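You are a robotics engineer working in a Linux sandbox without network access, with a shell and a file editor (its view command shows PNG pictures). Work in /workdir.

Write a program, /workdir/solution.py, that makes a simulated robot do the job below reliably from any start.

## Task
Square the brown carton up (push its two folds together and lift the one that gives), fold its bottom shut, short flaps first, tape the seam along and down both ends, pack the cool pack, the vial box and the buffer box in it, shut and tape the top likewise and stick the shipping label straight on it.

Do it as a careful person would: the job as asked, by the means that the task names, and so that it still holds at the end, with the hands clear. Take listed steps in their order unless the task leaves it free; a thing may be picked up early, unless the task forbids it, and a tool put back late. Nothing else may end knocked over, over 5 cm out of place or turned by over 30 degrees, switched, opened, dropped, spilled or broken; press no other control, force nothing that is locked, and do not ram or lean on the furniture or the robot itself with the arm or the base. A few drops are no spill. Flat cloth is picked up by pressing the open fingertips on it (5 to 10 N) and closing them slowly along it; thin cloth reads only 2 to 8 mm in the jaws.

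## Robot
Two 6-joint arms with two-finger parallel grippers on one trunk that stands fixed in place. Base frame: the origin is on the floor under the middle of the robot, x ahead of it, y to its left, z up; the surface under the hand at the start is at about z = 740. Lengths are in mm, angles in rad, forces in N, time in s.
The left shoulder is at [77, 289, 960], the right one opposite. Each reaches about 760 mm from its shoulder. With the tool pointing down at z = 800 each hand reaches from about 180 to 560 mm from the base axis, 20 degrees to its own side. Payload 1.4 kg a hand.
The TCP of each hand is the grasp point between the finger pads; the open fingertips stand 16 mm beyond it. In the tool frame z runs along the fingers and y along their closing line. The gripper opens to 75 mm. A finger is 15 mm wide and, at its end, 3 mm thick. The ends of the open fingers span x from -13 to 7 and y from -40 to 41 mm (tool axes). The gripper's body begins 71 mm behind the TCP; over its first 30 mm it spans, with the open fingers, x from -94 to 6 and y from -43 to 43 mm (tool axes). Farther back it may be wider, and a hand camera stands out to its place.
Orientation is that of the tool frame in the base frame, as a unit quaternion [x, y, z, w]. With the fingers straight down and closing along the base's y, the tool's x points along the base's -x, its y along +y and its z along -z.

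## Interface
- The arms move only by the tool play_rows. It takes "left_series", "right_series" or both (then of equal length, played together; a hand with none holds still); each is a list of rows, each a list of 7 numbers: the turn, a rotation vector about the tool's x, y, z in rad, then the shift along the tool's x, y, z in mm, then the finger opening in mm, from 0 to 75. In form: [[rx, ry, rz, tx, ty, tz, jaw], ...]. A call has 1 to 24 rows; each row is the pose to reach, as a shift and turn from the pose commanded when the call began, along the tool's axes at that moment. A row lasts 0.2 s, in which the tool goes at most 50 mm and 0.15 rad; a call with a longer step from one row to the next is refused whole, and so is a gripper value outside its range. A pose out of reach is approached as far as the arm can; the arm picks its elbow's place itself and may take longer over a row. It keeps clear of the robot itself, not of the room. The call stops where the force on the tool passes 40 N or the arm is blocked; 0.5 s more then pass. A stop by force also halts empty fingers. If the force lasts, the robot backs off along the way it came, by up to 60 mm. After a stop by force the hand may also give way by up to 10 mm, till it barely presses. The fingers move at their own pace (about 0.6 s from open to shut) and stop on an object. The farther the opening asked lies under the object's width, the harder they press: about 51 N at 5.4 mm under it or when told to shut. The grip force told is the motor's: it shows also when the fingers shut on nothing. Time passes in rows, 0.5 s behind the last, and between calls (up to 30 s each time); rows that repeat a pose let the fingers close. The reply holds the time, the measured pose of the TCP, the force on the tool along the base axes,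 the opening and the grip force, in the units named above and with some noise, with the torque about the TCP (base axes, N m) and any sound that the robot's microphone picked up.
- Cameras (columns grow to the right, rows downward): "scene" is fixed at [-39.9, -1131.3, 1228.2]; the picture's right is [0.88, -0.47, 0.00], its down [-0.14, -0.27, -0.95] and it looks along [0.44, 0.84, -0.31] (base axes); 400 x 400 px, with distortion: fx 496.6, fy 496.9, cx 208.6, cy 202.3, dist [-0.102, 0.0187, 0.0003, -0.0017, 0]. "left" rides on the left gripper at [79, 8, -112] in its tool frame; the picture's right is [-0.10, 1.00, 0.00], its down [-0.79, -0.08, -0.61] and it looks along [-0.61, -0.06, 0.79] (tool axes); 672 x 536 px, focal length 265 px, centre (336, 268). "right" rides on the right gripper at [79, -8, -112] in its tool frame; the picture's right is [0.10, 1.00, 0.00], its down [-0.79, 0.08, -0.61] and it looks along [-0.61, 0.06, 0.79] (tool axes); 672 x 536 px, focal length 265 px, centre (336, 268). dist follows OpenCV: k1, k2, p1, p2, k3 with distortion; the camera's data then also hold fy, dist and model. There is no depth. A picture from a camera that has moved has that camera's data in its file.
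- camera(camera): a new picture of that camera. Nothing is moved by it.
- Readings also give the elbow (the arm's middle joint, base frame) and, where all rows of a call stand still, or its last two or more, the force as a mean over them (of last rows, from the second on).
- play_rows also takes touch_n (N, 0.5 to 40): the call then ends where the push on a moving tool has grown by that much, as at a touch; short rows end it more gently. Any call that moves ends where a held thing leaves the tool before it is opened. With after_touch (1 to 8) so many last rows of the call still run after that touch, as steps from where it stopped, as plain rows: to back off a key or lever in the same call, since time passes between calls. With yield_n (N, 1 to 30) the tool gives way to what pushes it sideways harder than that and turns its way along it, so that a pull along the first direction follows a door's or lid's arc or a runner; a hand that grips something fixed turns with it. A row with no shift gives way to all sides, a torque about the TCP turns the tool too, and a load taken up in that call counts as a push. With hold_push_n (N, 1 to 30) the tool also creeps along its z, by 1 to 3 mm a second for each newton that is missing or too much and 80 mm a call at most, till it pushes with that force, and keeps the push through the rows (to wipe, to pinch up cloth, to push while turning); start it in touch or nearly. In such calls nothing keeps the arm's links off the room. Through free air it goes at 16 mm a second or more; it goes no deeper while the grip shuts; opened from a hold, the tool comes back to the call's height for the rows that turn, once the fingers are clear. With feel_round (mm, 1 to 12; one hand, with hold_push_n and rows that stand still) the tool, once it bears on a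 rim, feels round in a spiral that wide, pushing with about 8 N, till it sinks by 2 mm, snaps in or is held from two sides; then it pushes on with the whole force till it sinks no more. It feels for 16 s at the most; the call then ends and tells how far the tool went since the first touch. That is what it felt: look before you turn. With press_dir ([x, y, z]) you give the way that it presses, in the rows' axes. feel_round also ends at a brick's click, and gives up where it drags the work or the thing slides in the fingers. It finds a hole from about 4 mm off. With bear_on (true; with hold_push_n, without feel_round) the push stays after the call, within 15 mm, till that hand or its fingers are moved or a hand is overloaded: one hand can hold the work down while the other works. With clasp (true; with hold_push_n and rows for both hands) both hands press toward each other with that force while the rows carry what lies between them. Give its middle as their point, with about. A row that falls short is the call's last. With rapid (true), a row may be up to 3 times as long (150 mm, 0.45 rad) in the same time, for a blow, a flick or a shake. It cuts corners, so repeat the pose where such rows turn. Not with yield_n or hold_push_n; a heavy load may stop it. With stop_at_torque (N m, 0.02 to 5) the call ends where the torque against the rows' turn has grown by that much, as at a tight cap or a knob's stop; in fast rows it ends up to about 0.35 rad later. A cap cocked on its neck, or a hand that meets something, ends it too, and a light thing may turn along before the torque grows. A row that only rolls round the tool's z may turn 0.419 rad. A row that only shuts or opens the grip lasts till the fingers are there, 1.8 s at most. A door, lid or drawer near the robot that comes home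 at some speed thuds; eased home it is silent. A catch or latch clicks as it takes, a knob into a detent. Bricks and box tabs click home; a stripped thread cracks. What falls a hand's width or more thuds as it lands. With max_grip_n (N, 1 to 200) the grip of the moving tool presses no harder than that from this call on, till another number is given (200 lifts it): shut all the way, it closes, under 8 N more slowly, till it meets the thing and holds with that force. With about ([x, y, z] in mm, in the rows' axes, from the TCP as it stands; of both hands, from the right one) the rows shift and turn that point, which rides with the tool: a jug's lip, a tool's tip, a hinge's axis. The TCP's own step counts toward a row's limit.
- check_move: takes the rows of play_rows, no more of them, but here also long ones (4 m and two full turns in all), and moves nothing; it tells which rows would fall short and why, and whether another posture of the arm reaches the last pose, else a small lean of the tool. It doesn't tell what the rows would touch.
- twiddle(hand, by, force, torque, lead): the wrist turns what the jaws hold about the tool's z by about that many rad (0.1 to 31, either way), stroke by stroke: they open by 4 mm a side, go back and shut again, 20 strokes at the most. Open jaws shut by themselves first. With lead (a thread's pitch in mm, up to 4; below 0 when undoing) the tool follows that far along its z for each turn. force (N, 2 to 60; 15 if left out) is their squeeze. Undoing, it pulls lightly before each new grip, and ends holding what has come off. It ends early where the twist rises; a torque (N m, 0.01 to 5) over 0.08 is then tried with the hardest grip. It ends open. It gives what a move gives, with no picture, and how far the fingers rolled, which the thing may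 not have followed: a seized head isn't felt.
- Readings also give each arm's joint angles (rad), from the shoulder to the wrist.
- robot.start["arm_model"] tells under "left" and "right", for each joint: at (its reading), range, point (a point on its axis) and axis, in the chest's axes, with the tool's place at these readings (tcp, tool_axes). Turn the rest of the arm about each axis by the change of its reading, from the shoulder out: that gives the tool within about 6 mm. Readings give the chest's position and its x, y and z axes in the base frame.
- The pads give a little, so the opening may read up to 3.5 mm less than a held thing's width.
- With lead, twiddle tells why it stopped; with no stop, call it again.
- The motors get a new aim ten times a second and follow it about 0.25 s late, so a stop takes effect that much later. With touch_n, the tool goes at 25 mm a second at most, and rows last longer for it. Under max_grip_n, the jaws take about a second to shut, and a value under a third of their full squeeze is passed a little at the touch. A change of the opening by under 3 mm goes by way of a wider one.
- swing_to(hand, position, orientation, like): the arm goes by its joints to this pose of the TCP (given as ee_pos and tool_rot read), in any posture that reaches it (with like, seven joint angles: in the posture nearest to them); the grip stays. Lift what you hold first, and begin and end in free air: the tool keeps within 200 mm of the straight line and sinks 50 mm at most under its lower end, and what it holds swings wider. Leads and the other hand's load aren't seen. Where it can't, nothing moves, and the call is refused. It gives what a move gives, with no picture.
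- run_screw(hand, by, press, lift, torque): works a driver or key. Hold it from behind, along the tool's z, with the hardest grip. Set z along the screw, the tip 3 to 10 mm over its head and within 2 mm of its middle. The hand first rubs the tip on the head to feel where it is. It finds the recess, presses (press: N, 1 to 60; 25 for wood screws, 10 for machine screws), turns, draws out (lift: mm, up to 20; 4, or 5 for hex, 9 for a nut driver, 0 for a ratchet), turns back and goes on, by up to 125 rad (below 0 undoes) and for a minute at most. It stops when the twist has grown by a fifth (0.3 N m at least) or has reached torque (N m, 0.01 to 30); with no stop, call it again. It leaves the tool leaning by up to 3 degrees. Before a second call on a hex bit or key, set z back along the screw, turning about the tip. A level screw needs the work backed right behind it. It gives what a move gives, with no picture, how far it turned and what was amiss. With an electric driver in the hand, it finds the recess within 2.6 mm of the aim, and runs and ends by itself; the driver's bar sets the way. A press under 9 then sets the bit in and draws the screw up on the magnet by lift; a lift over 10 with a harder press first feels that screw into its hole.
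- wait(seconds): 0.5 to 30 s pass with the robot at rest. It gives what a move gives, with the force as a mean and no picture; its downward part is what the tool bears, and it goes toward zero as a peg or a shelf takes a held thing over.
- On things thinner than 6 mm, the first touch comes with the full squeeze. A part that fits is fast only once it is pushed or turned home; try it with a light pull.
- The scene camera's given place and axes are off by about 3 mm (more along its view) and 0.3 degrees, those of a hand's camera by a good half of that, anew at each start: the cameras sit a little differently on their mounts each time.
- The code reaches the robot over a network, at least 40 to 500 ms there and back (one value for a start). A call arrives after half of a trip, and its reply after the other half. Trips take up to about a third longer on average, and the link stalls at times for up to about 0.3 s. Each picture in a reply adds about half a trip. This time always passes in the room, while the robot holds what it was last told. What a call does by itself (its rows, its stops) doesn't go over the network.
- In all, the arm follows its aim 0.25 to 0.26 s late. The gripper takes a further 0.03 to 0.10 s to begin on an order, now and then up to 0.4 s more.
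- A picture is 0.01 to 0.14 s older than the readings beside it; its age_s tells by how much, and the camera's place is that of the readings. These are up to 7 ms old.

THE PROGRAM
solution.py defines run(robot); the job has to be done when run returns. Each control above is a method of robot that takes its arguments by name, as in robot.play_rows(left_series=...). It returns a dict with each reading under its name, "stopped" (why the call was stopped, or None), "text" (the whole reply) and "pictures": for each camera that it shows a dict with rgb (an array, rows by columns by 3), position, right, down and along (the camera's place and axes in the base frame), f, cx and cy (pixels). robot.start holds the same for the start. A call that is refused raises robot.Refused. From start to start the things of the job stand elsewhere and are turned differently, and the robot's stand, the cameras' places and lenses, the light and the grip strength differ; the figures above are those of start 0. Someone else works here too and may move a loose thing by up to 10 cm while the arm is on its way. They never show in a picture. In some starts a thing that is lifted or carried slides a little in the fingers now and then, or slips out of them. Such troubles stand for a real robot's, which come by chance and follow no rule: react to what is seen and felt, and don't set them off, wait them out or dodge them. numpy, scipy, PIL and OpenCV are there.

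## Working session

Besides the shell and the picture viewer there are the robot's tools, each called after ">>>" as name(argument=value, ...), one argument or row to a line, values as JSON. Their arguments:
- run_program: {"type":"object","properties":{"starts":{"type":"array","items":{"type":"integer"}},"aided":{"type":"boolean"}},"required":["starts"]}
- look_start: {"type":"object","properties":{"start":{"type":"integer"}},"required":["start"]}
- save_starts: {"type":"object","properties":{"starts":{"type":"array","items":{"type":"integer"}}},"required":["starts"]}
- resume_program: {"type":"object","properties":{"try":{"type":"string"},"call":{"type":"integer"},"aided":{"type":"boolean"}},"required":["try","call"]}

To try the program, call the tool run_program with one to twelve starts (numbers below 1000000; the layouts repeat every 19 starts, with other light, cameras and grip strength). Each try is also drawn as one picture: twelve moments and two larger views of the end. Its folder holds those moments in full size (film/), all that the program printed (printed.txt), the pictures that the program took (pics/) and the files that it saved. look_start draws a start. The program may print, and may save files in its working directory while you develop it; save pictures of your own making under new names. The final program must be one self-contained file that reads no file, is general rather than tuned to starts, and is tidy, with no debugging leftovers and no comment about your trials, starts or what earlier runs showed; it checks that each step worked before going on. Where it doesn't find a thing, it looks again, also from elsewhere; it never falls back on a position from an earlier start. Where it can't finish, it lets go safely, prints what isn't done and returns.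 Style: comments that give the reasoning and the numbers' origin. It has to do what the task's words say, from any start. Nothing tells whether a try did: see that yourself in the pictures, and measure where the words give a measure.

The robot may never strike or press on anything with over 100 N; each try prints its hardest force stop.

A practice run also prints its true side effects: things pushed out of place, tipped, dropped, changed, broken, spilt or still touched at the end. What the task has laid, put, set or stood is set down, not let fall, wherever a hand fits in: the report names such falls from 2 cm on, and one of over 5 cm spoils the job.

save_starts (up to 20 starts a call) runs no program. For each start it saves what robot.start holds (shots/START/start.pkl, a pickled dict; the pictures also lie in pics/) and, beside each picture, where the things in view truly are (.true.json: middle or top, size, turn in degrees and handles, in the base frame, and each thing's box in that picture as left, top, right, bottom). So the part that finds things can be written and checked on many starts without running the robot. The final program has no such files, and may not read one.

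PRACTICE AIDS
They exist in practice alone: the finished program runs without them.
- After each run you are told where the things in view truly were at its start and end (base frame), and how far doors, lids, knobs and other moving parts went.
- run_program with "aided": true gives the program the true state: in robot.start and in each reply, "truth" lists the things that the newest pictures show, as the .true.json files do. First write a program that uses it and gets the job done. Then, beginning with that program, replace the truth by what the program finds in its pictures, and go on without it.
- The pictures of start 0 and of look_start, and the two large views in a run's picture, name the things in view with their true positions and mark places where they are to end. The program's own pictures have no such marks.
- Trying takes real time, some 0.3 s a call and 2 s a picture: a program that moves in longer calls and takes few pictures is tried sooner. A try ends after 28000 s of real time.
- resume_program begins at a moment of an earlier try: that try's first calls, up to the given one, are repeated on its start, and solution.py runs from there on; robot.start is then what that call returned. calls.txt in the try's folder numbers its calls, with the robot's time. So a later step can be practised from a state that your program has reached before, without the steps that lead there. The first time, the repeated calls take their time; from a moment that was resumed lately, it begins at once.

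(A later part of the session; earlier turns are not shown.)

```bash
cd /workdir && cat src/e_calibration.py
```

```text
# --------------------------------------------------------------- calibration
# The readings come from the motors, and the hands truly stand some degrees off them. The errors
# of both arms are fitted so that the rays to matching spots of any two pictures meet, and, once
# things of known size have been found on the table, so that their outlines fit too.

ERROR_MEAN = np.r_[np.zeros(7), -8, np.zeros(13), 4, 4, np.zeros(10), 1.5, 1.5, 3]
ERROR_SPREAD = np.r_[[3] * 3, [1.5] * 3, [12] * 3, [20] * 3, [12] * 3, [50] * 3, [2] * 3, [4] * 3, [2.5] * 12]


def match_spots(views):
    """For all pairs of views: the two views' numbers and the rays, in the cameras' axes."""
    sift = cv2.SIFT_create(1200, contrastThreshold=0.015)
    found = []
    for view in views:
        spots, codes = sift.detectAndCompute(cv2.cvtColor(view.rgb, cv2.COLOR_RGB2GRAY), (~view.hidden).astype(np.uint8))
        if len(spots) < 10:
            found.append(None)
        else:   # OpenCV's doubled first octave shifts its spots by a quarter pixel.
            found.append((view.rays(np.array([spot.pt for spot in spots]) - 0.25),
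                          np.sqrt(codes / codes.sum(axis=1, keepdims=True))))
    pairs = []
    for i, j in itertools.combinations([k for k in range(len(views)) if found[k]], 2):
        like = found[i][1] @ found[j][1].T
        best, two = like.argmax(axis=1), np.partition(like, -2, axis=1)[:, -2:]
        sure = (like.argmax(axis=0)[best] == np.arange(len(best))) & (1 - two[:, 1] < 0.6 * (1 - two[:, 0]))
        if sure.sum() >= 6:
            pairs.append(np.c_[np.tile((i, j), (sure.sum(), 1)), found[i][0][sure], found[j][0][best[sure]]])
    if not pairs:
        raise Failed('the hand cameras see nothing in common')
    return np.vstack(pairs)


def ray_misses(views, pairs):
    """By how many pixels each pair of rays misses, the derivatives of that by each view's turn
    (mrad) and shift (mm), and whether the rays meet in front of both cameras."""
    i, j = pairs[:, :2].astype(int).T
    places, turns = np.array([view.pose.p for view in views]), np.array([view.pose.R for view in views])
    a, b = np.einsum('nij,nj->ni', turns[i], pairs[:, 2:5]), np.einsum('nij,nj->ni', turns[j], pairs[:, 5:])
    base = places[j] - places[i]
    across_a, across_b, normal = np.cross(base, a), np.cross(b, base), np.cross(a, b)
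    scale = views[0].f / np.sqrt((across_a ** 2 + across_b ** 2).sum(axis=1) + 1e-9)
    volume = (base * normal).sum(axis=1)
    by_base = normal - base * (volume / (base * base).sum(axis=1))[:, None]
    slopes = np.c_[np.cross(a, across_b) / 1000, -by_base, np.cross(b, across_a) / 1000, by_base] * scale[:, None]
    columns = np.c_[6 * i[:, None] + np.arange(6), 6 * j[:, None] + np.arange(6)]
    matrix = sparse.csr_matrix((slopes.ravel(), columns.ravel(), np.arange(0, slopes.size + 1, 12)),
                               shape=(len(pairs), 6 * len(views)))
    ahead = ((across_a * normal).sum(axis=1) > 0) & ((across_b * normal).sum(axis=1) < 0)
    return volume * scale, matrix, ahead


def error_slopes(body, views):
    """The derivatives of each view's turn and shift by the errors of both arms."""
    slopes = np.zeros((len(views), 6, 2, 36))
    for side, arm in enumerate(body.arms.values()):
        for k in range(36):
            arm.errors.x[k] += 0.1
            for i, view in enumerate(views):
                if view.arm is arm:
                    pose = arm.errors.tool(view.q, view.lean, view.weight) @ arm.errors.mount()
                    turn = pose.R @ view.pose.R.T
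                    slopes[i, :, side, k] = 10 * np.r_[1000 * turn[(2, 0, 1), (1, 2, 0)], pose.p - view.pose.p]
            arm.errors.x[k] -= 0.1
    return slopes.reshape(6 * len(views), 72)


def calibrate(body, views, pairs, shapes=(), scales=(30, 15, 8, 4, 2, 1.5, 1, 1, 1)):
    """Refines the arms' errors and the shapes together, at ever finer scales (pixels).
    Returns the median miss of the rays."""
    arms, count = list(body.arms.values()), 6 * len(views)
    edges = np.cumsum([0] + [len(shape.x) for shape in shapes])
    total = edges[-1]
    for step, scale in enumerate(scales):
        if step % 3 == 0:
            chain_rule = linalg.block_diag(error_slopes(body, views), np.eye(total))
        normal, gradient = np.zeros((count + total,) * 2), np.zeros(count + total)
        miss, slopes, ahead = ray_misses(views, pairs)
        # Neighbouring spots and outline points share their errors, so each counts for less than one.
        weight = np.where(ahead | (scale > 3), 0.1, 0) / (1 + (miss / scale) ** 2)
        normal[:count, :count] = (slopes.T @ slopes.multiply(weight[:, None])).toarray()
        gradient[:count] = slopes.T @ (weight * miss)
        for shape, first in zip(shapes, edges + count):
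            by_corner = shape.slopes()
            for i, view in enumerate(views):
                off, by_shape, by_view, _ = outline_misses(view, shape, by_corner, 2 * scale + 1.5)
                slopes, at = np.c_[by_view, by_shape], np.r_[6 * i + np.arange(6), first + np.arange(len(shape.x))]
                weight = 0.3 / (1 + (off / scale) ** 2)
                normal[np.ix_(at, at)] += slopes.T @ (slopes * weight[:, None])
                gradient[at] += slopes.T @ (weight * off)
        normal, gradient = chain_rule.T @ normal @ chain_rule, chain_rule.T @ gradient
        spread = np.concatenate([ERROR_SPREAD] * 2 + [shape.spread for shape in shapes])
        drift = np.r_[np.concatenate([arm.errors.x - ERROR_MEAN for arm in arms]), np.zeros(total)]
        # Pictures cannot tell a shift or turn of everything along the table. The hands are
        # within some millimetres of their readings on the whole, which settles that.
        for side, arm in enumerate(arms):
            at = slice(36 * side, 36 * side + 36)
            off, slopes = home_offset(arm)
            normal[at, at] += slopes.T @ slopes / 16
            gradient[at] += slopes.T @ off / 16
        change = -np.linalg.solve(normal + np.diag(spread ** -2.0), gradient + drift / spread ** 2)
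        for side, arm in enumerate(arms):
            arm.errors.x += change[36 * side:36 * side + 36]
        for shape, first in zip(shapes, edges + 72):
            shape.x += change[first:first + len(shape.x)]
        for view in views:
            view.update()
    return np.median(np.abs(miss))


def home_offset(arm):
    """True less read TCP in the middle of the arm's range, and its derivatives by the errors."""
    q = inverse(arm.hand, Pose((350, 150 * SIDE[arm.hand], 900), DOWN))
    here, slopes = arm.tool(q).p, np.zeros((3, 36))
    for k in range(36):
        arm.errors.x[k] += 0.1
        slopes[:, k] = 10 * (arm.tool(q).p - here)
        arm.errors.x[k] -= 0.1
    return here - forward(arm.hand, q).p, slopes
```

```bash
cd /workdir; ls; wc -l src/*.py; df -h . | tail -1; ls runs | tail -20; nproc
```

```text
__pycache__
dev
old
pics
runs
shots
solution.py
src
start0
tmp
   479 src/a_motion.py
   183 src/b_room.py
   164 src/c_sight.py
   260 src/d_shapes.py
   120 src/e_calibration.py
   183 src/f_finding.py
   106 src/g_looking.py
   101 src/h_handling.py
   348 src/i_carton.py
   139 src/j_tape.py
   127 src/k_packing.py
    93 src/l_label.py
   213 src/m_plan.py
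   150 src/z_job.py
  2666 total
/dev/vda        252G  4.0G   78G   5% /
071_start11
071_start3
071_start6
071_start7
072_start7
073_start26
073_start45
073_start7
074_start11
074_start3
074_start6
074_start7
075_start10
075_start12
075_start13
075_start15
075_start16
075_start3
075_start7
075_start9
2
```

```bash
cd /workdir; cat src/a_motion.py src/b_room.py
```

```text
import copy
import functools
import itertools

import cv2
import numpy as np
from scipy import linalg, ndimage, sparse
from scipy.spatial.distance import cdist
from scipy.spatial.transform import Rotation

# ------------------------------------------------------------------ geometry

TABLE = 740.0
X, Y, Z = np.eye(3)
SIDE = {'left': 1.0, 'right': -1.0}
OTHER = {'left': 'right', 'right': 'left'}


class Failed(Exception):
    """A step did not work and cannot be mended where it stands."""


class Moved(Failed):
    """A thing is no longer where it was measured."""


def vec(*values):
    return np.array(values, float)


def unit(v):
    v = np.asarray(v, float)
    return v / (np.sqrt((v * v).sum(axis=-1, keepdims=True)) + 1e-12)


def cross(a, b):
    """Like np.cross, but quicker on few vectors."""
    a, b = np.asarray(a, float).T, np.asarray(b, float).T
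    return np.array([a[1] * b[2] - a[2] * b[1], a[2] * b[0] - a[0] * b[2], a[0] * b[1] - a[1] * b[0]]).T


def rx(a):
    c, s = np.cos(a), np.sin(a)
    return np.array([[1, 0, 0], [0, c, -s], [0, s, c]])


def ry(a):
    c, s = np.cos(a), np.sin(a)
    return np.array([[c, 0, s], [0, 1, 0], [-s, 0, c]])


def rz(a):
    c, s = np.cos(a), np.sin(a)
    return np.array([[c, -s, 0], [s, c, 0], [0, 0, 1]])


def rot(v):
    return cv2.Rodrigues(np.asarray(v, float))[0]


def rotvec(R):
    return Rotation.from_matrix(R).as_rotvec()


def wrap(a, period=2 * np.pi):
    return (a + period / 2) % period - period / 2


rad, deg = np.radians, np.degrees


class Pose:
    """A rigid frame: origin p, axes in the columns of R."""

    def __init__(self, p=(0, 0, 0), R=np.eye(3)):
        self.p, self.R = np.array(p, float), np.array(R, float)

    def __matmul__(self, other):
        if isinstance(other, Pose):
            return Pose(self.p + self.R @ other.p, self.R @ other.R)
        return self.p + np.asarray(other, float) @ self.R.T

    def __add__(self, shift):
        return Pose(self.p + shift, self.R)

    def __sub__(self, shift):
        return Pose(self.p - shift, self.R)

    def inv(self):
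        return Pose(-self.R.T @ self.p, self.R.T)

    def turned(self, turn, about):
        Q = rot(turn)
        return Pose(about + Q @ (self.p - about), Q @ self.R)

    def toward(self, other, t):
        return Pose(self.p + t * (other.p - self.p), rot(t * rotvec(other.R @ self.R.T)) @ self.R)

    def gap(self, other):
        return np.linalg.norm(self.p - other.p), np.linalg.norm(rotvec(other.R @ self.R.T))

    @property
    def yaw(self):
        return np.arctan2(self.R[1, 0], self.R[0, 0])


def axes(z, x):
    """Tool axes with the fingers along z and the camera's side as near to x as can be."""
    z = unit(z)
    y = unit(cross(z, x))
    return np.column_stack([cross(y, z), y, z])


DOWN = axes(-Z, -X)
TIP = vec(-3, 0, 16)    # the middle of the fingers' ends in the tool frame


def pointing(frame, place, turn, point=TIP):
    """The tool pose with the axes `turn` that has its `point` at a place; both are given in a frame."""
    return frame @ Pose(np.asarray(place, float) - turn @ point, turn)


def leaning(left=0.0, back=0.0):
    """Fingers down and the camera toward the robot, with the wrist leaned by so many degrees."""
    return ry(-rad(back)) @ rx(-rad(left)) @ DOWN


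def outward(side, lean):
    """Fingers down and the camera to one side, with the wrist leaned that way."""
    return rx(-side * rad(lean)) @ axes(-Z, side * Y)

# ---------------------------------------------------------------- kinematics
# Link lengths and joint ranges are those of robot.start["arm_model"] with all joints turned
# back to zero. Its third joint is fixed and left out here.

Q_LOW = vec(-2.583, -1.535, 0.035, -1.535, 0.035, -2.059)
Q_HIGH = vec(3.019, 2.059, 3.054, 1.535, 3.106, 2.059)
WRIST_TO_TCP = vec(44, 0, 166.3)


def arm_base(hand):
    return vec(60, 300 * SIDE[hand], 960)


def chain(hand, q):
    """Shoulder, elbow, wrist pitch joint and wrist centre, and the pose of the TCP."""
    s = SIDE[hand]
    R = rz(-s * q[0])
    points = [arm_base(hand) + 20 * R[:, 0]]
    for angle, link in zip(q[1:4], ((0, 0, 264), (-60, 0, 245), (0, 0, 74))):
        R = R @ ry(angle)
        points.append(points[-1] + R @ link)
    R = R @ rx(-s * q[4]) @ ry(q[5]) @ rx(s * np.pi / 2)
    return points, Pose(points[-1] + R @ WRIST_TO_TCP, R)


def forward(hand, q):
    return chain(hand, q)[1]


def inverse(hand, pose):
    """Joint angles in the elbow-up posture, or None where the pose is too far away."""
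    s = SIDE[hand]
    w = pose.p - pose.R @ WRIST_TO_TCP - arm_base(hand)
    yaw = np.arctan2(w[1], w[0])
    M = rz(-yaw) @ pose.R @ rx(-s * np.pi / 2)
    pitch = np.arctan2(-s * M[0, 1], -s * M[2, 1])
    x, z = np.hypot(w[0], w[1]) - 20 - 74 * np.sin(pitch), w[2] - 74 * np.cos(pitch)
    upper, fore = 264.0, np.hypot(60, 245)
    c = (x * x + z * z - upper ** 2 - fore ** 2) / (2 * upper * fore)
    if abs(c) > 1:
        return None
    bend = np.arccos(c)
    shoulder = np.arctan2(x, z) - np.arctan2(fore * np.sin(bend), upper + fore * c)
    elbow = bend + np.arctan2(60, 245)
    return vec(-s * yaw, shoulder, elbow, wrap(pitch - shoulder - elbow),
               np.arccos(np.clip(M[1, 1], -1, 1)), np.arctan2(-s * M[1, 0], s * M[1, 2]))


def joint_room(q):
    """How far (rad) the posture is from a joint's limit or from the stretched elbow."""
    if q is None:
        return -1.0
    return min((q - Q_LOW).min(), (Q_HIGH - q).min(), (q[2] - 0.24) / 2)


def joint_lines(hand, q):
    """The joints' axes, a point on each, and the pose of the TCP."""
    s = SIDE[hand]
    points, tcp = chain(hand, q)
    plane = rz(-s * q[0])
    return (np.array([-s * Z] + [plane[:, 1]] * 3 + [-s * (plane @ ry(q[1:4].sum()))[:, 0], -s * tcp.R[:, 2]]),
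            np.array([arm_base(hand)] + points + [points[3]]), tcp)


def load_torque(hand, q, point, force):
    """Joint torques (N m) that a force (N) at a point of the tool frame makes."""
    directions, origins, tcp = joint_lines(hand, q)
    return cross(directions, tcp @ point - origins) @ force / 1000


def gravity_torque(hand, q):
    """Rough joint torques from the arm's own weight; the calibration fits their scale."""
    directions, origins, tcp = joint_lines(hand, q)
    kilograms = vec(0, 1.2, 1.0, 0.45, 0.4, 0.7)    # of the link beyond each joint
    centres = np.vstack([origins[0], (origins[1:3] + origins[2:4]) / 2, origins[4], origins[4] + 30 * tcp.R[:, 2], tcp @ (-40, 0, -85)])
    levers = np.triu(np.tile(kilograms, (6, 1)))
    return -9.81 * cross(directions, levers @ centres - levers.sum(axis=1)[:, None] * origins)[:, 2] / 1000


# Where a hand camera sits in its tool frame (the task's figures, to one more digit).
def camera_mount(hand):
    s = SIDE[hand]
    u, _, v = np.linalg.svd([[-0.0975 * s, -0.787, -0.6093], [0.9952, -0.077 * s, -0.0597 * s],
                             [0, -0.6122, 0.7907]])
    return Pose((79.2, 7.6 * s, -112.5), u @ v)


MOUNT = {hand: camera_mount(hand) for hand in SIDE}


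class ArmErrors:
    """How the true arm differs from its readings, in mm and mrad: the turn and shift of the
    camera on its mount and of the arm's foot, and for each joint an offset, a sag for each
    N m of weight, and a play toward the last motion and toward the weight."""

    def __init__(self, hand):
        self.hand, self.x = hand, np.zeros(36)

    def foot(self):
        return (Pose() + self.x[9:12]).turned(self.x[6:9] / 1000, arm_base(self.hand) + self.x[9:12])

    def slack(self, weight, lean):
        offset, sag, play, droop = self.x[12:].reshape(4, 6)
        return (offset + sag * weight + play * lean + droop * np.tanh(weight / 0.1)) / 1000

    def tool(self, q, lean, weight):
        return self.foot() @ forward(self.hand, q + self.slack(weight, lean))

    def mount(self):
        nominal = MOUNT[self.hand]
        return Pose(nominal.p + self.x[3:6], rot(self.x[:3] / 1000) @ nominal.R)


# -------------------------------------------------------------------- motion

# Each joint comes to rest about this far (rad) short of its aim, from friction.
FRICTION = vec(4.0, 12.0, 12.0, 8.0, 7.5, 6.5) / 1000
# The joints' stiffness (N m / rad), from the force readings against the lag behind the aim.
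# The force readings themselves are too rough, so forces are made by aiming beyond the contact.
STIFFNESS = vec(80, 75, 80, 17, 13, 12)
OPEN = 75.0


class Arm:
    def __init__(self, hand, reply):
        self.hand, self.side, self.errors = hand, SIDE[hand], ArmErrors(hand)
        self.read(reply)
        self.aim = self.q.copy()        # joints of the commanded pose
        self.goal = self.q.copy()       # joints that the arm is meant to have
        self.lean = np.zeros(6)         # -1..1: the side on which each joint's friction is taken up
        self.friction = FRICTION.copy()
        self.adrift = True              # whether the commanded pose is unknown
        self.trim = np.zeros(6)         # extra aim that took up the last of the way to this place
        self.push = np.zeros(6)         # extra aim with which the tool presses
        self.jaw = float(np.clip(self.width, 0, OPEN))
        self.white = np.ones(3)         # the bare table's colour in this hand's camera
        self.hold()

    def hold(self, thing=None, frame=None):
        """Notes what the hand holds, with its frame in the tool frame; or that it is empty."""
        self.thing, self.grasp = thing, frame
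        self.held = placed(frame, thing.balls()) if thing else np.zeros((0, 4))

    def read(self, reply):
        self.q = np.delete(np.array(reply[f'{self.hand}_joint angles'], float), 2)
        self.width = float(reply[f'{self.hand}_width'])

    def burden(self, q):
        """The joint torques from what the hand holds."""
        if not self.thing:
            return np.zeros(6)
        return load_torque(self.hand, q, self.grasp @ self.thing.balance, -self.thing.weight * Z)

    def weight(self, q):
        return gravity_torque(self.hand, q) + self.burden(q)

    def tool(self, q, lean=0.0):
        return self.errors.tool(q, lean, self.weight(q))

    def joints(self, pose):
        """The readings at which the tool truly has this pose."""
        q = inverse(self.hand, self.errors.foot().inv() @ pose)
        return None if q is None else q - self.errors.slack(self.weight(q), 0.0)

    def reach(self, pose):
        q = self.joints(pose)
        if joint_room(q) < 0:
            raise Failed(f'the {self.hand} arm does not reach {np.round(pose.p)}')
        return q

    @property
    def pose(self):
        return self.tool(self.q, self.lean)

    @property
    def meant(self):
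        return self.tool(self.goal)

    @property
    def busy(self):
        return bool(self.thing) or self.push.any()

    def room(self, pose):
        """How far (rad) a pose is within reach; 150 mm to the robot's body count as 1 rad."""
        q = self.joints(pose)
        return -1.0 if q is None else min(joint_room(q), trunk_gap(self.hand, q) / 150)

    def eased(self, pose, room=0.08):
        """The pose, with the wrist leaned toward the shoulder, or away from it, as far as reaching it needs."""
        axis = unit(cross(pose.p - arm_base(self.hand), Z))
        for lean in rad(sorted(range(-40, 61, 4), key=lambda lean: abs(lean - 1))):
            leaned = pose.turned(axis * lean, pose.p)
            if self.room(leaned) > room:
                return leaned
        return pose

    def carrying(self, frame):
        """The tool pose that puts the held thing at this frame."""
        return frame @ self.grasp.inv()

    def effort(self, q, force, at):
        """The extra aim with which the tool's point `at` exerts a force (N) without giving way."""
        return load_torque(self.hand, q, at, np.asarray(force, float)) / STIFFNESS

    def line(self, poses, step=30.0, turn=0.11):
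        """Joint rows that take the tool straight from pose to pose."""
        rows, last = [], self.meant
        for pose in poses:
            far, angle = last.gap(pose)
            n = max(1, int(np.ceil(max(far / step, angle / turn) - 1e-6)))
            rows += [self.reach(last.toward(pose, t)) for t in np.arange(1, n + 1) / n]
            last = pose
        return rows


class Body:
    """Both arms, moved in true coordinates."""

    def __init__(self, robot):
        self.robot = robot
        self.arms = {hand: Arm(hand, robot.start) for hand in SIDE}
        self.both = self.left, self.right = tuple(self.arms.values())
        self.things = {}                # what stands on the table, by name
        self.heard = []                 # the sounds since the list was last cleared

    def take(self, reply):
        for arm in self.both:
            arm.read(reply)
        if reply.get('heard'):
            self.heard.append(str(reply['heard']))
        return reply

    def anchor(self, *arms):
        """The commanded poses are not among the readings, so command the present ones anew."""
        for arm in arms:
            pose, arm.adrift = forward(arm.hand, arm.q), False
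            try:
                self.take(self.robot.swing_to(
                    hand=arm.hand, position=pose.p.tolist(), like=np.insert(arm.q, 2, 0).tolist(),
                    orientation=Rotation.from_matrix(pose.R).as_quat().tolist()))
            except self.robot.Refused:
                arm.adrift = True       # too near the robot's own parts: try again before the next move
            arm.aim = inverse(arm.hand, pose)
            arm.goal, arm.lean, arm.trim, arm.push = arm.aim.copy(), np.zeros(6), np.zeros(6), np.zeros(6)

    def play(self, paths, jaws=None, pushes=None, **options):
        """Plays joint rows ({arm: rows}) together. jaws gives an arm's opening and pushes its
        effort, as one value or one for each row. Raises Failed if the robot stops."""
        self.anchor(*[arm for arm in paths if arm.adrift])
        count = max(len(rows) for rows in paths.values())

        def per_row(values, dims):
            values = np.array(values, float)
            values = values[None] if values.ndim < dims else values
            at = np.linspace(0, len(values) - 1, count) if len(values) > 1 else np.zeros(count)
            low = np.floor(at).astype(int)
            part = (at - low).reshape((-1,) + (1,) * (dims - 1))
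            return values[low] * (1 - part) + values[np.minimum(low + 1, len(values) - 1)] * part

        plans = {}
        for arm, rows in paths.items():
            lean, last, plan = arm.lean, arm.goal, [np.r_[arm.aim, arm.goal, arm.lean, arm.push, arm.jaw]]
            for goal, push, jaw in zip(per_row(rows, 2), per_row((pushes or {}).get(arm, arm.push), 2),
                                       per_row((jaws or {}).get(arm, arm.jaw), 1)):
                lean = np.clip(lean + (goal - last) / 0.002, -1, 1)
                aim = goal + arm.friction * lean + arm.trim + push - arm.burden(goal) / STIFFNESS
                plan.append(np.r_[np.clip(aim, Q_LOW + 0.002, Q_HIGH - 0.002), goal, lean, push, jaw])
                last = goal
            plans[arm] = np.array(plan)

        # Split any row that would pass the limits of 50 mm and 0.15 rad.
        steps = {arm: [] for arm in plans}
        for i in range(count):
            gaps = [forward(arm.hand, plan[i, :6]).gap(forward(arm.hand, plan[i + 1, :6]))
                    for arm, plan in plans.items()]
            n = int(np.max(np.array(gaps) / (46, 0.138))) + 1
            for arm, plan in plans.items():
                part = np.linspace(plan[i], plan[i + 1], n + 1)[1:]
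                part[:, 24] = plan[i + 1, 24]
                steps[arm] += list(part)

        total = len(next(iter(steps.values())))
        for part in np.array_split(np.arange(total), -(-total // 24)):
            series = {}
            for arm in plans:
                start = forward(arm.hand, arm.aim).inv()
                rows = [(start @ forward(arm.hand, steps[arm][i][:6]), steps[arm][i][24]) for i in part]
                series[arm.hand + '_series'] = [[*map(float, rotvec(pose.R)), *map(float, pose.p), float(jaw)]
                                                for pose, jaw in rows]
            reply = self.take(self.robot.play_rows(**series, **options))
            for arm in plans:
                last = steps[arm][part[-1]]
                arm.aim, arm.goal, arm.lean, arm.push = last[:24].reshape(4, 6).copy()
                arm.jaw = last[24]
            why = reply['stopped'] or next((key for key in reply if 'out of reach' in key), None)
            if why:
                self.anchor(*self.both)
                raise Failed(f'the move was stopped: {why}')

    def move(self, ways, step=30.0, jaws=None):
        """Takes hands straight through poses ({arm: poses}), pressing on nothing."""
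        self.play({arm: arm.line(poses, step) for arm, poses in ways.items()}, jaws, {arm: np.zeros(6) for arm in ways})

    def fingers(self, arm, jaw, rows=3, **options):
        self.play({arm: [arm.goal] * rows}, {arm: jaw}, **options)

    def wait(self, seconds):
        self.take(self.robot.wait(seconds=seconds))

    def settle(self, *arms, within=1.2, tries=3):
        """In free air: take up what friction and load have left of the way to the goal."""
        for _ in range(tries):
            off = [arm for arm in arms if max(arm.pose.gap(arm.meant) / vec(within, within / 120)) > 1]
            if not off:
                return
            turned = {}
            for arm in off:
                miss = (arm.goal - arm.q) * (np.abs(arm.goal - arm.q) > 0.0015)
                turned[arm] = miss * arm.lean < -0.001
                arm.lean = np.where(miss, np.sign(miss), arm.lean)
                # No more than friction and weight can explain, in case the hand is not free after all.
                arm.trim = np.clip(arm.trim + miss, -0.04, 0.04)
            self.play({arm: [arm.goal] * 2 for arm in off})
            for arm in off:     # a joint that has turned back is now off by twice the error in its friction
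                friction = np.clip(arm.friction + 0.4 * turned[arm] * (arm.goal - arm.q) * arm.lean, FRICTION / 4, 2 * FRICTION)
                arm.trim, arm.friction = arm.trim + (arm.friction - friction) * arm.lean, friction
        if any(arm.pose.gap(arm.meant)[0] > 12 for arm in arms):
            self.anchor(*arms)
            raise Failed('a hand does not get to its place')

    def press(self, plans, jaws=None):
        """Takes hands through poses while they exert forces. plans gives for each arm a point of
        its tool and a list of (pose, force), one for each row."""
        paths = {arm: [arm.reach(pose) for pose, _ in rows] for arm, (_, rows) in plans.items()}
        self.play(paths, jaws, {arm: [arm.effort(q, force, point) for q, (_, force) in zip(paths[arm], rows)]
                                for arm, (point, rows) in plans.items()})

    def follow(self, plans, extra):
        """Like press, but every three rows it adds half of the level force that the lag shows
        to be missing, up to 4 N. `extra` keeps that force for each arm."""
        for first in range(0, len(next(iter(plans.values()))[1]), 3):
            self.press({arm: (point, [(pose, force + extra[arm]) for pose, force in rows[first:first + 3]])
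                        for arm, (point, rows) in plans.items()})
            for arm, (point, _) in plans.items():
                torques = np.array([load_torque(arm.hand, arm.q, point, way) for way in (X, Y)])
                lag = (arm.meant @ point - arm.pose @ point)[:2]
                force = extra[arm] + 0.5 * np.r_[np.linalg.solve(1000 * (torques / STIFFNESS) @ torques.T, lag), 0]
                extra[arm] = force * min(1, 4 / (np.linalg.norm(force) + 1e-9))


# ----------------------------------------------------------------- clearance

def finger_corners(jaw, side):
    """A finger is a pyramid: 16 x 3 mm at its end, 96 x 33 mm at its root, 82 mm farther back."""
    return np.array([(x, side * (jaw / 2 + y), z) for z, back, thick in ((16, -10, 3), (-66, -90, 33))
                     for x in (back, 6) for y in (0, thick)], float)


def corners(low, high):
    return np.array(list(itertools.product(*zip(low, high))), float)


def balls_along(a, b, radius):
    count = int(np.linalg.norm(b - a) / 30) + 2
    return np.append(a, radius) + np.arange(count)[:, None] * np.append(b - a, 0) / (count - 1)


@functools.lru_cache(maxsize=100)
def hand_balls(jaw):
    """Balls (x, y, z, radius) in the tool frame that cover fingers, rails, housing and camera."""
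    ends = np.vstack([finger_corners(jaw, side).reshape(2, 4, 3).transpose(1, 0, 2) for side in (-1, 1)])
    rails = [balls_along(vec(x, -40, -78), vec(x, 40, -78), 12) for x in (-80, -42, -4)]
    return np.vstack([balls_along(tip, root, 1) for tip, root in ends] + rails + [
        balls_along(vec(-44, 0, -110), vec(-44, 0, -175), 35), balls_along(vec(0, 0, -135), vec(55, 0, -135), 13),
        [(84, 0, -122, 31)]])


def placed(pose, balls):
    return np.hstack([pose @ balls[:, :3], balls[:, 3:]])


def link_balls(hand, q):
    """Balls that cover the upper arm, the forearm, the wrist and the motor that stands out of it."""
    (shoulder, elbow, pitch, wrist), _ = chain(hand, q)
    plane = rz(-SIDE[hand] * q[0])
    knee = pitch - 245 * (plane @ ry(q[1] + q[2]))[:, 2]
    motor = wrist - 60 * (plane @ ry(q[1:4].sum()))[:, 0]
    return np.vstack([balls_along(shoulder, elbow, 42), balls_along(elbow, knee, 45), balls_along(knee, pitch, 36),
                      balls_along(pitch, wrist, 40), [(*motor, 36)]])


def arm_balls(arm, q, jaw=None):
    """The arm at these readings, with what it holds."""
    hand = np.vstack([hand_balls(arm.jaw if jaw is None else jaw), arm.held])
    return np.vstack([placed(arm.errors.foot(), link_balls(arm.hand, q)), placed(arm.tool(q), hand)])


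def ball_gap(a, b):
    return (cdist(a[:, :3], b[:, :3]) - a[:, 3:] - b[:, 3]).min()


class Block:
    """An obstacle between two corners given in its own frame, widened in x and y by a rounded rim."""

    def __init__(self, frame, low, high, rim=0.0):
        self.frame, self.low, self.high, self.rim = frame, vec(*low), vec(*high), rim

    def gaps(self, balls):
        def joined(a, b):       # the signed distance from a corner, given those from its two faces
            return np.hypot(np.maximum(a, 0), np.maximum(b, 0)) + np.minimum(np.maximum(a, b), 0)
        points = (balls[:, :3] - self.frame.p) @ self.frame.R
        x, y, z = np.maximum(self.low - points, points - self.high).T
        return joined(joined(x, y) - self.rim, z) - balls[:, 3]

    def gap(self, balls):
        return self.gaps(balls).min()

    def balls(self):
        """Points along its lower and upper edges."""
        ring = np.array([self.low, (self.high[0], *self.low[1:]), (*self.high[:2], self.low[2]), (self.low[0], self.high[1], self.low[2])])
        points = []
        for k, (a, b) in enumerate(zip(ring, np.roll(ring, -1, axis=0))):
            out = rz(k * np.pi / 2) @ -Y * self.rim
            points += list(np.linspace(a, b, int(np.linalg.norm(b - a) / 22) + 2) + out)
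            points += [b + rz(turn) @ out for turn in rad((22, 45, 68)) if self.rim]
        points = np.vstack([points, np.array(points) + Z * (self.high[2] - self.low[2])])
        return np.c_[self.frame @ points, np.zeros(len(points))]


TABLE_TOP = Block(Pose(), (140, -2000, 0), (2000, 2000, TABLE))
# The robot's body and the arms' feet, as far out as check_move refuses to go.
TRUNK = [Block(Pose(), (-100, -440, 0), (165, 440, 872))] + [Block(Pose(), (60, y, 0), (60, y, 1000), 60) for y in (-300, 300)]
# Till the table has been surveyed: things up to 90 mm high anywhere, and a leaflet that leans
# back by 28 degrees from a line 520 mm ahead.
UNSEEN = {'things': Block(Pose(), (140, -2000, 0), (2000, 2000, TABLE + 90)),
          'leaflet': Block(Pose((520, 0, TABLE), ry(rad(28))), (0, -2000, -100), (500, 2000, 330))}


def gap_to(things, balls):
    return min((thing.gap(balls) for thing in things), default=1000.0)


def guarded_balls(hand, q):
    """The arm as the robot's guard sees it: by its readings, and with the fingers open."""
    return np.vstack([link_balls(hand, q), placed(forward(hand, q), hand_balls(OPEN))])


def trunk_gap(hand, q):
    return gap_to(TRUNK, guarded_balls(hand, q)[10:])


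def arms_gap(joints):
    """The gap (mm) between the arms at these readings ({arm: q}). The guard stops them at 22 mm or less."""
    return ball_gap(*[np.vstack([guarded_balls(arm.hand, q), placed(arm.tool(q), arm.held)]) for arm, q in joints.items()])


def clearance(body, arm, q, jaw=None, alone=False):
    """The least gap (mm) to the table, the things on it, the robot's body and, unless alone, its other arm."""
    other = body.arms[OTHER[arm.hand]]
    return min(gap_to([TABLE_TOP, *body.things.values()], arm_balls(arm, q, jaw)[4:]), trunk_gap(arm.hand, q),
               1000 if alone else arms_gap({arm: q, other: other.goal}) - 22)


def rest_pose(hand):
    return Pose((330, 420 * SIDE[hand], 1020), ry(-rad(28)) @ DOWN)


def route(body, arm, pose, jaw=None, margin=20.0):
    """Joint rows to a pose through free air: direct, or by way of raised poses. Near its ends
    the way may be as tight as the ends themselves."""
    start, end = arm.goal, arm.reach(pose)
    jaw = max(arm.jaw, jaw or 0)

    def raised(q, rise):
        return arm.joints(arm.eased(arm.tool(q) + rise * Z))

    def ways():
        yield []
        for rise in (50, 110, 190):
            yield from ([raised(end, rise)], [raised(start, rise)], [raised(start, rise), raised(end, rise)])
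        rest = arm.joints(rest_pose(arm.hand))
        yield from ([rest], [raised(start, 100), rest, raised(end, 100)])

    tight = [clearance(body, arm, q, jaw) - 3 for q in (start, end)]
    best = -np.inf, None
    for way in ways():
        if all(joint_room(q) > 0.02 for q in way):
            stops = [start] + way + [end]
            path = np.vstack([np.linspace(a, b, int(np.abs(b - a).max() / 0.1) + 2)[1:] for a, b in zip(stops, stops[1:])])
            spare = min(clearance(body, arm, q, jaw)
                        - min(margin, tight[0] + 40 * np.abs(q - start).max(), tight[1] + 40 * np.abs(q - end).max())
                        for q in path)
            best = max(best, (spare, path), key=lambda option: option[0])
            if spare >= 0:
                break
    if best[0] < -0.75 * margin:
        raise Failed(f'the {arm.hand} arm finds no free way to {np.round(pose.p)}')
    return list(best[1])


def travel(body, poses, jaw=None):
    """Takes hands through free air to poses ({arm: pose}): together where their ways keep apart,
    else in turn. An idle arm that is in the way goes to its rest."""
    def play(paths, jaw):
        for arm in paths:
            arm.trim = np.zeros(6)
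        body.play(paths, None if jaw is None else {arm: jaw for arm in paths}, {arm: np.zeros(6) for arm in paths})

    def free_route(arm):
        other = body.arms[OTHER[arm.hand]]
        try:
            rows = route(body, arm, poses[arm], jaw)
        except Failed:
            return None
        return rows if arms_gap({arm: rows[-1], other: other.goal}) > 30 else None

    paths = {arm: free_route(arm) for arm in poses}
    if len(poses) == 2 and all(paths.values()) and all(
            arms_gap({arm: rows[round(t * (len(rows) - 1))] for arm, rows in paths.items()}) > 40 for t in np.linspace(0.05, 1, 15)):
        return play(paths, jaw)
    first, *second = sorted(poses, key=lambda arm: not paths[arm])
    other = body.arms[OTHER[first.hand]]
    if not paths[first] and not other.busy:
        play({other: route(body, other, rest_pose(other.hand))}, None)
    play({first: paths[first] or route(body, first, poses[first], jaw)}, jaw)
    if second:
        play({other: route(body, other, poses[other], jaw)}, jaw)


def rest(body, *arms):
    travel(body, {arm: rest_pose(arm.hand) for arm in arms})
```

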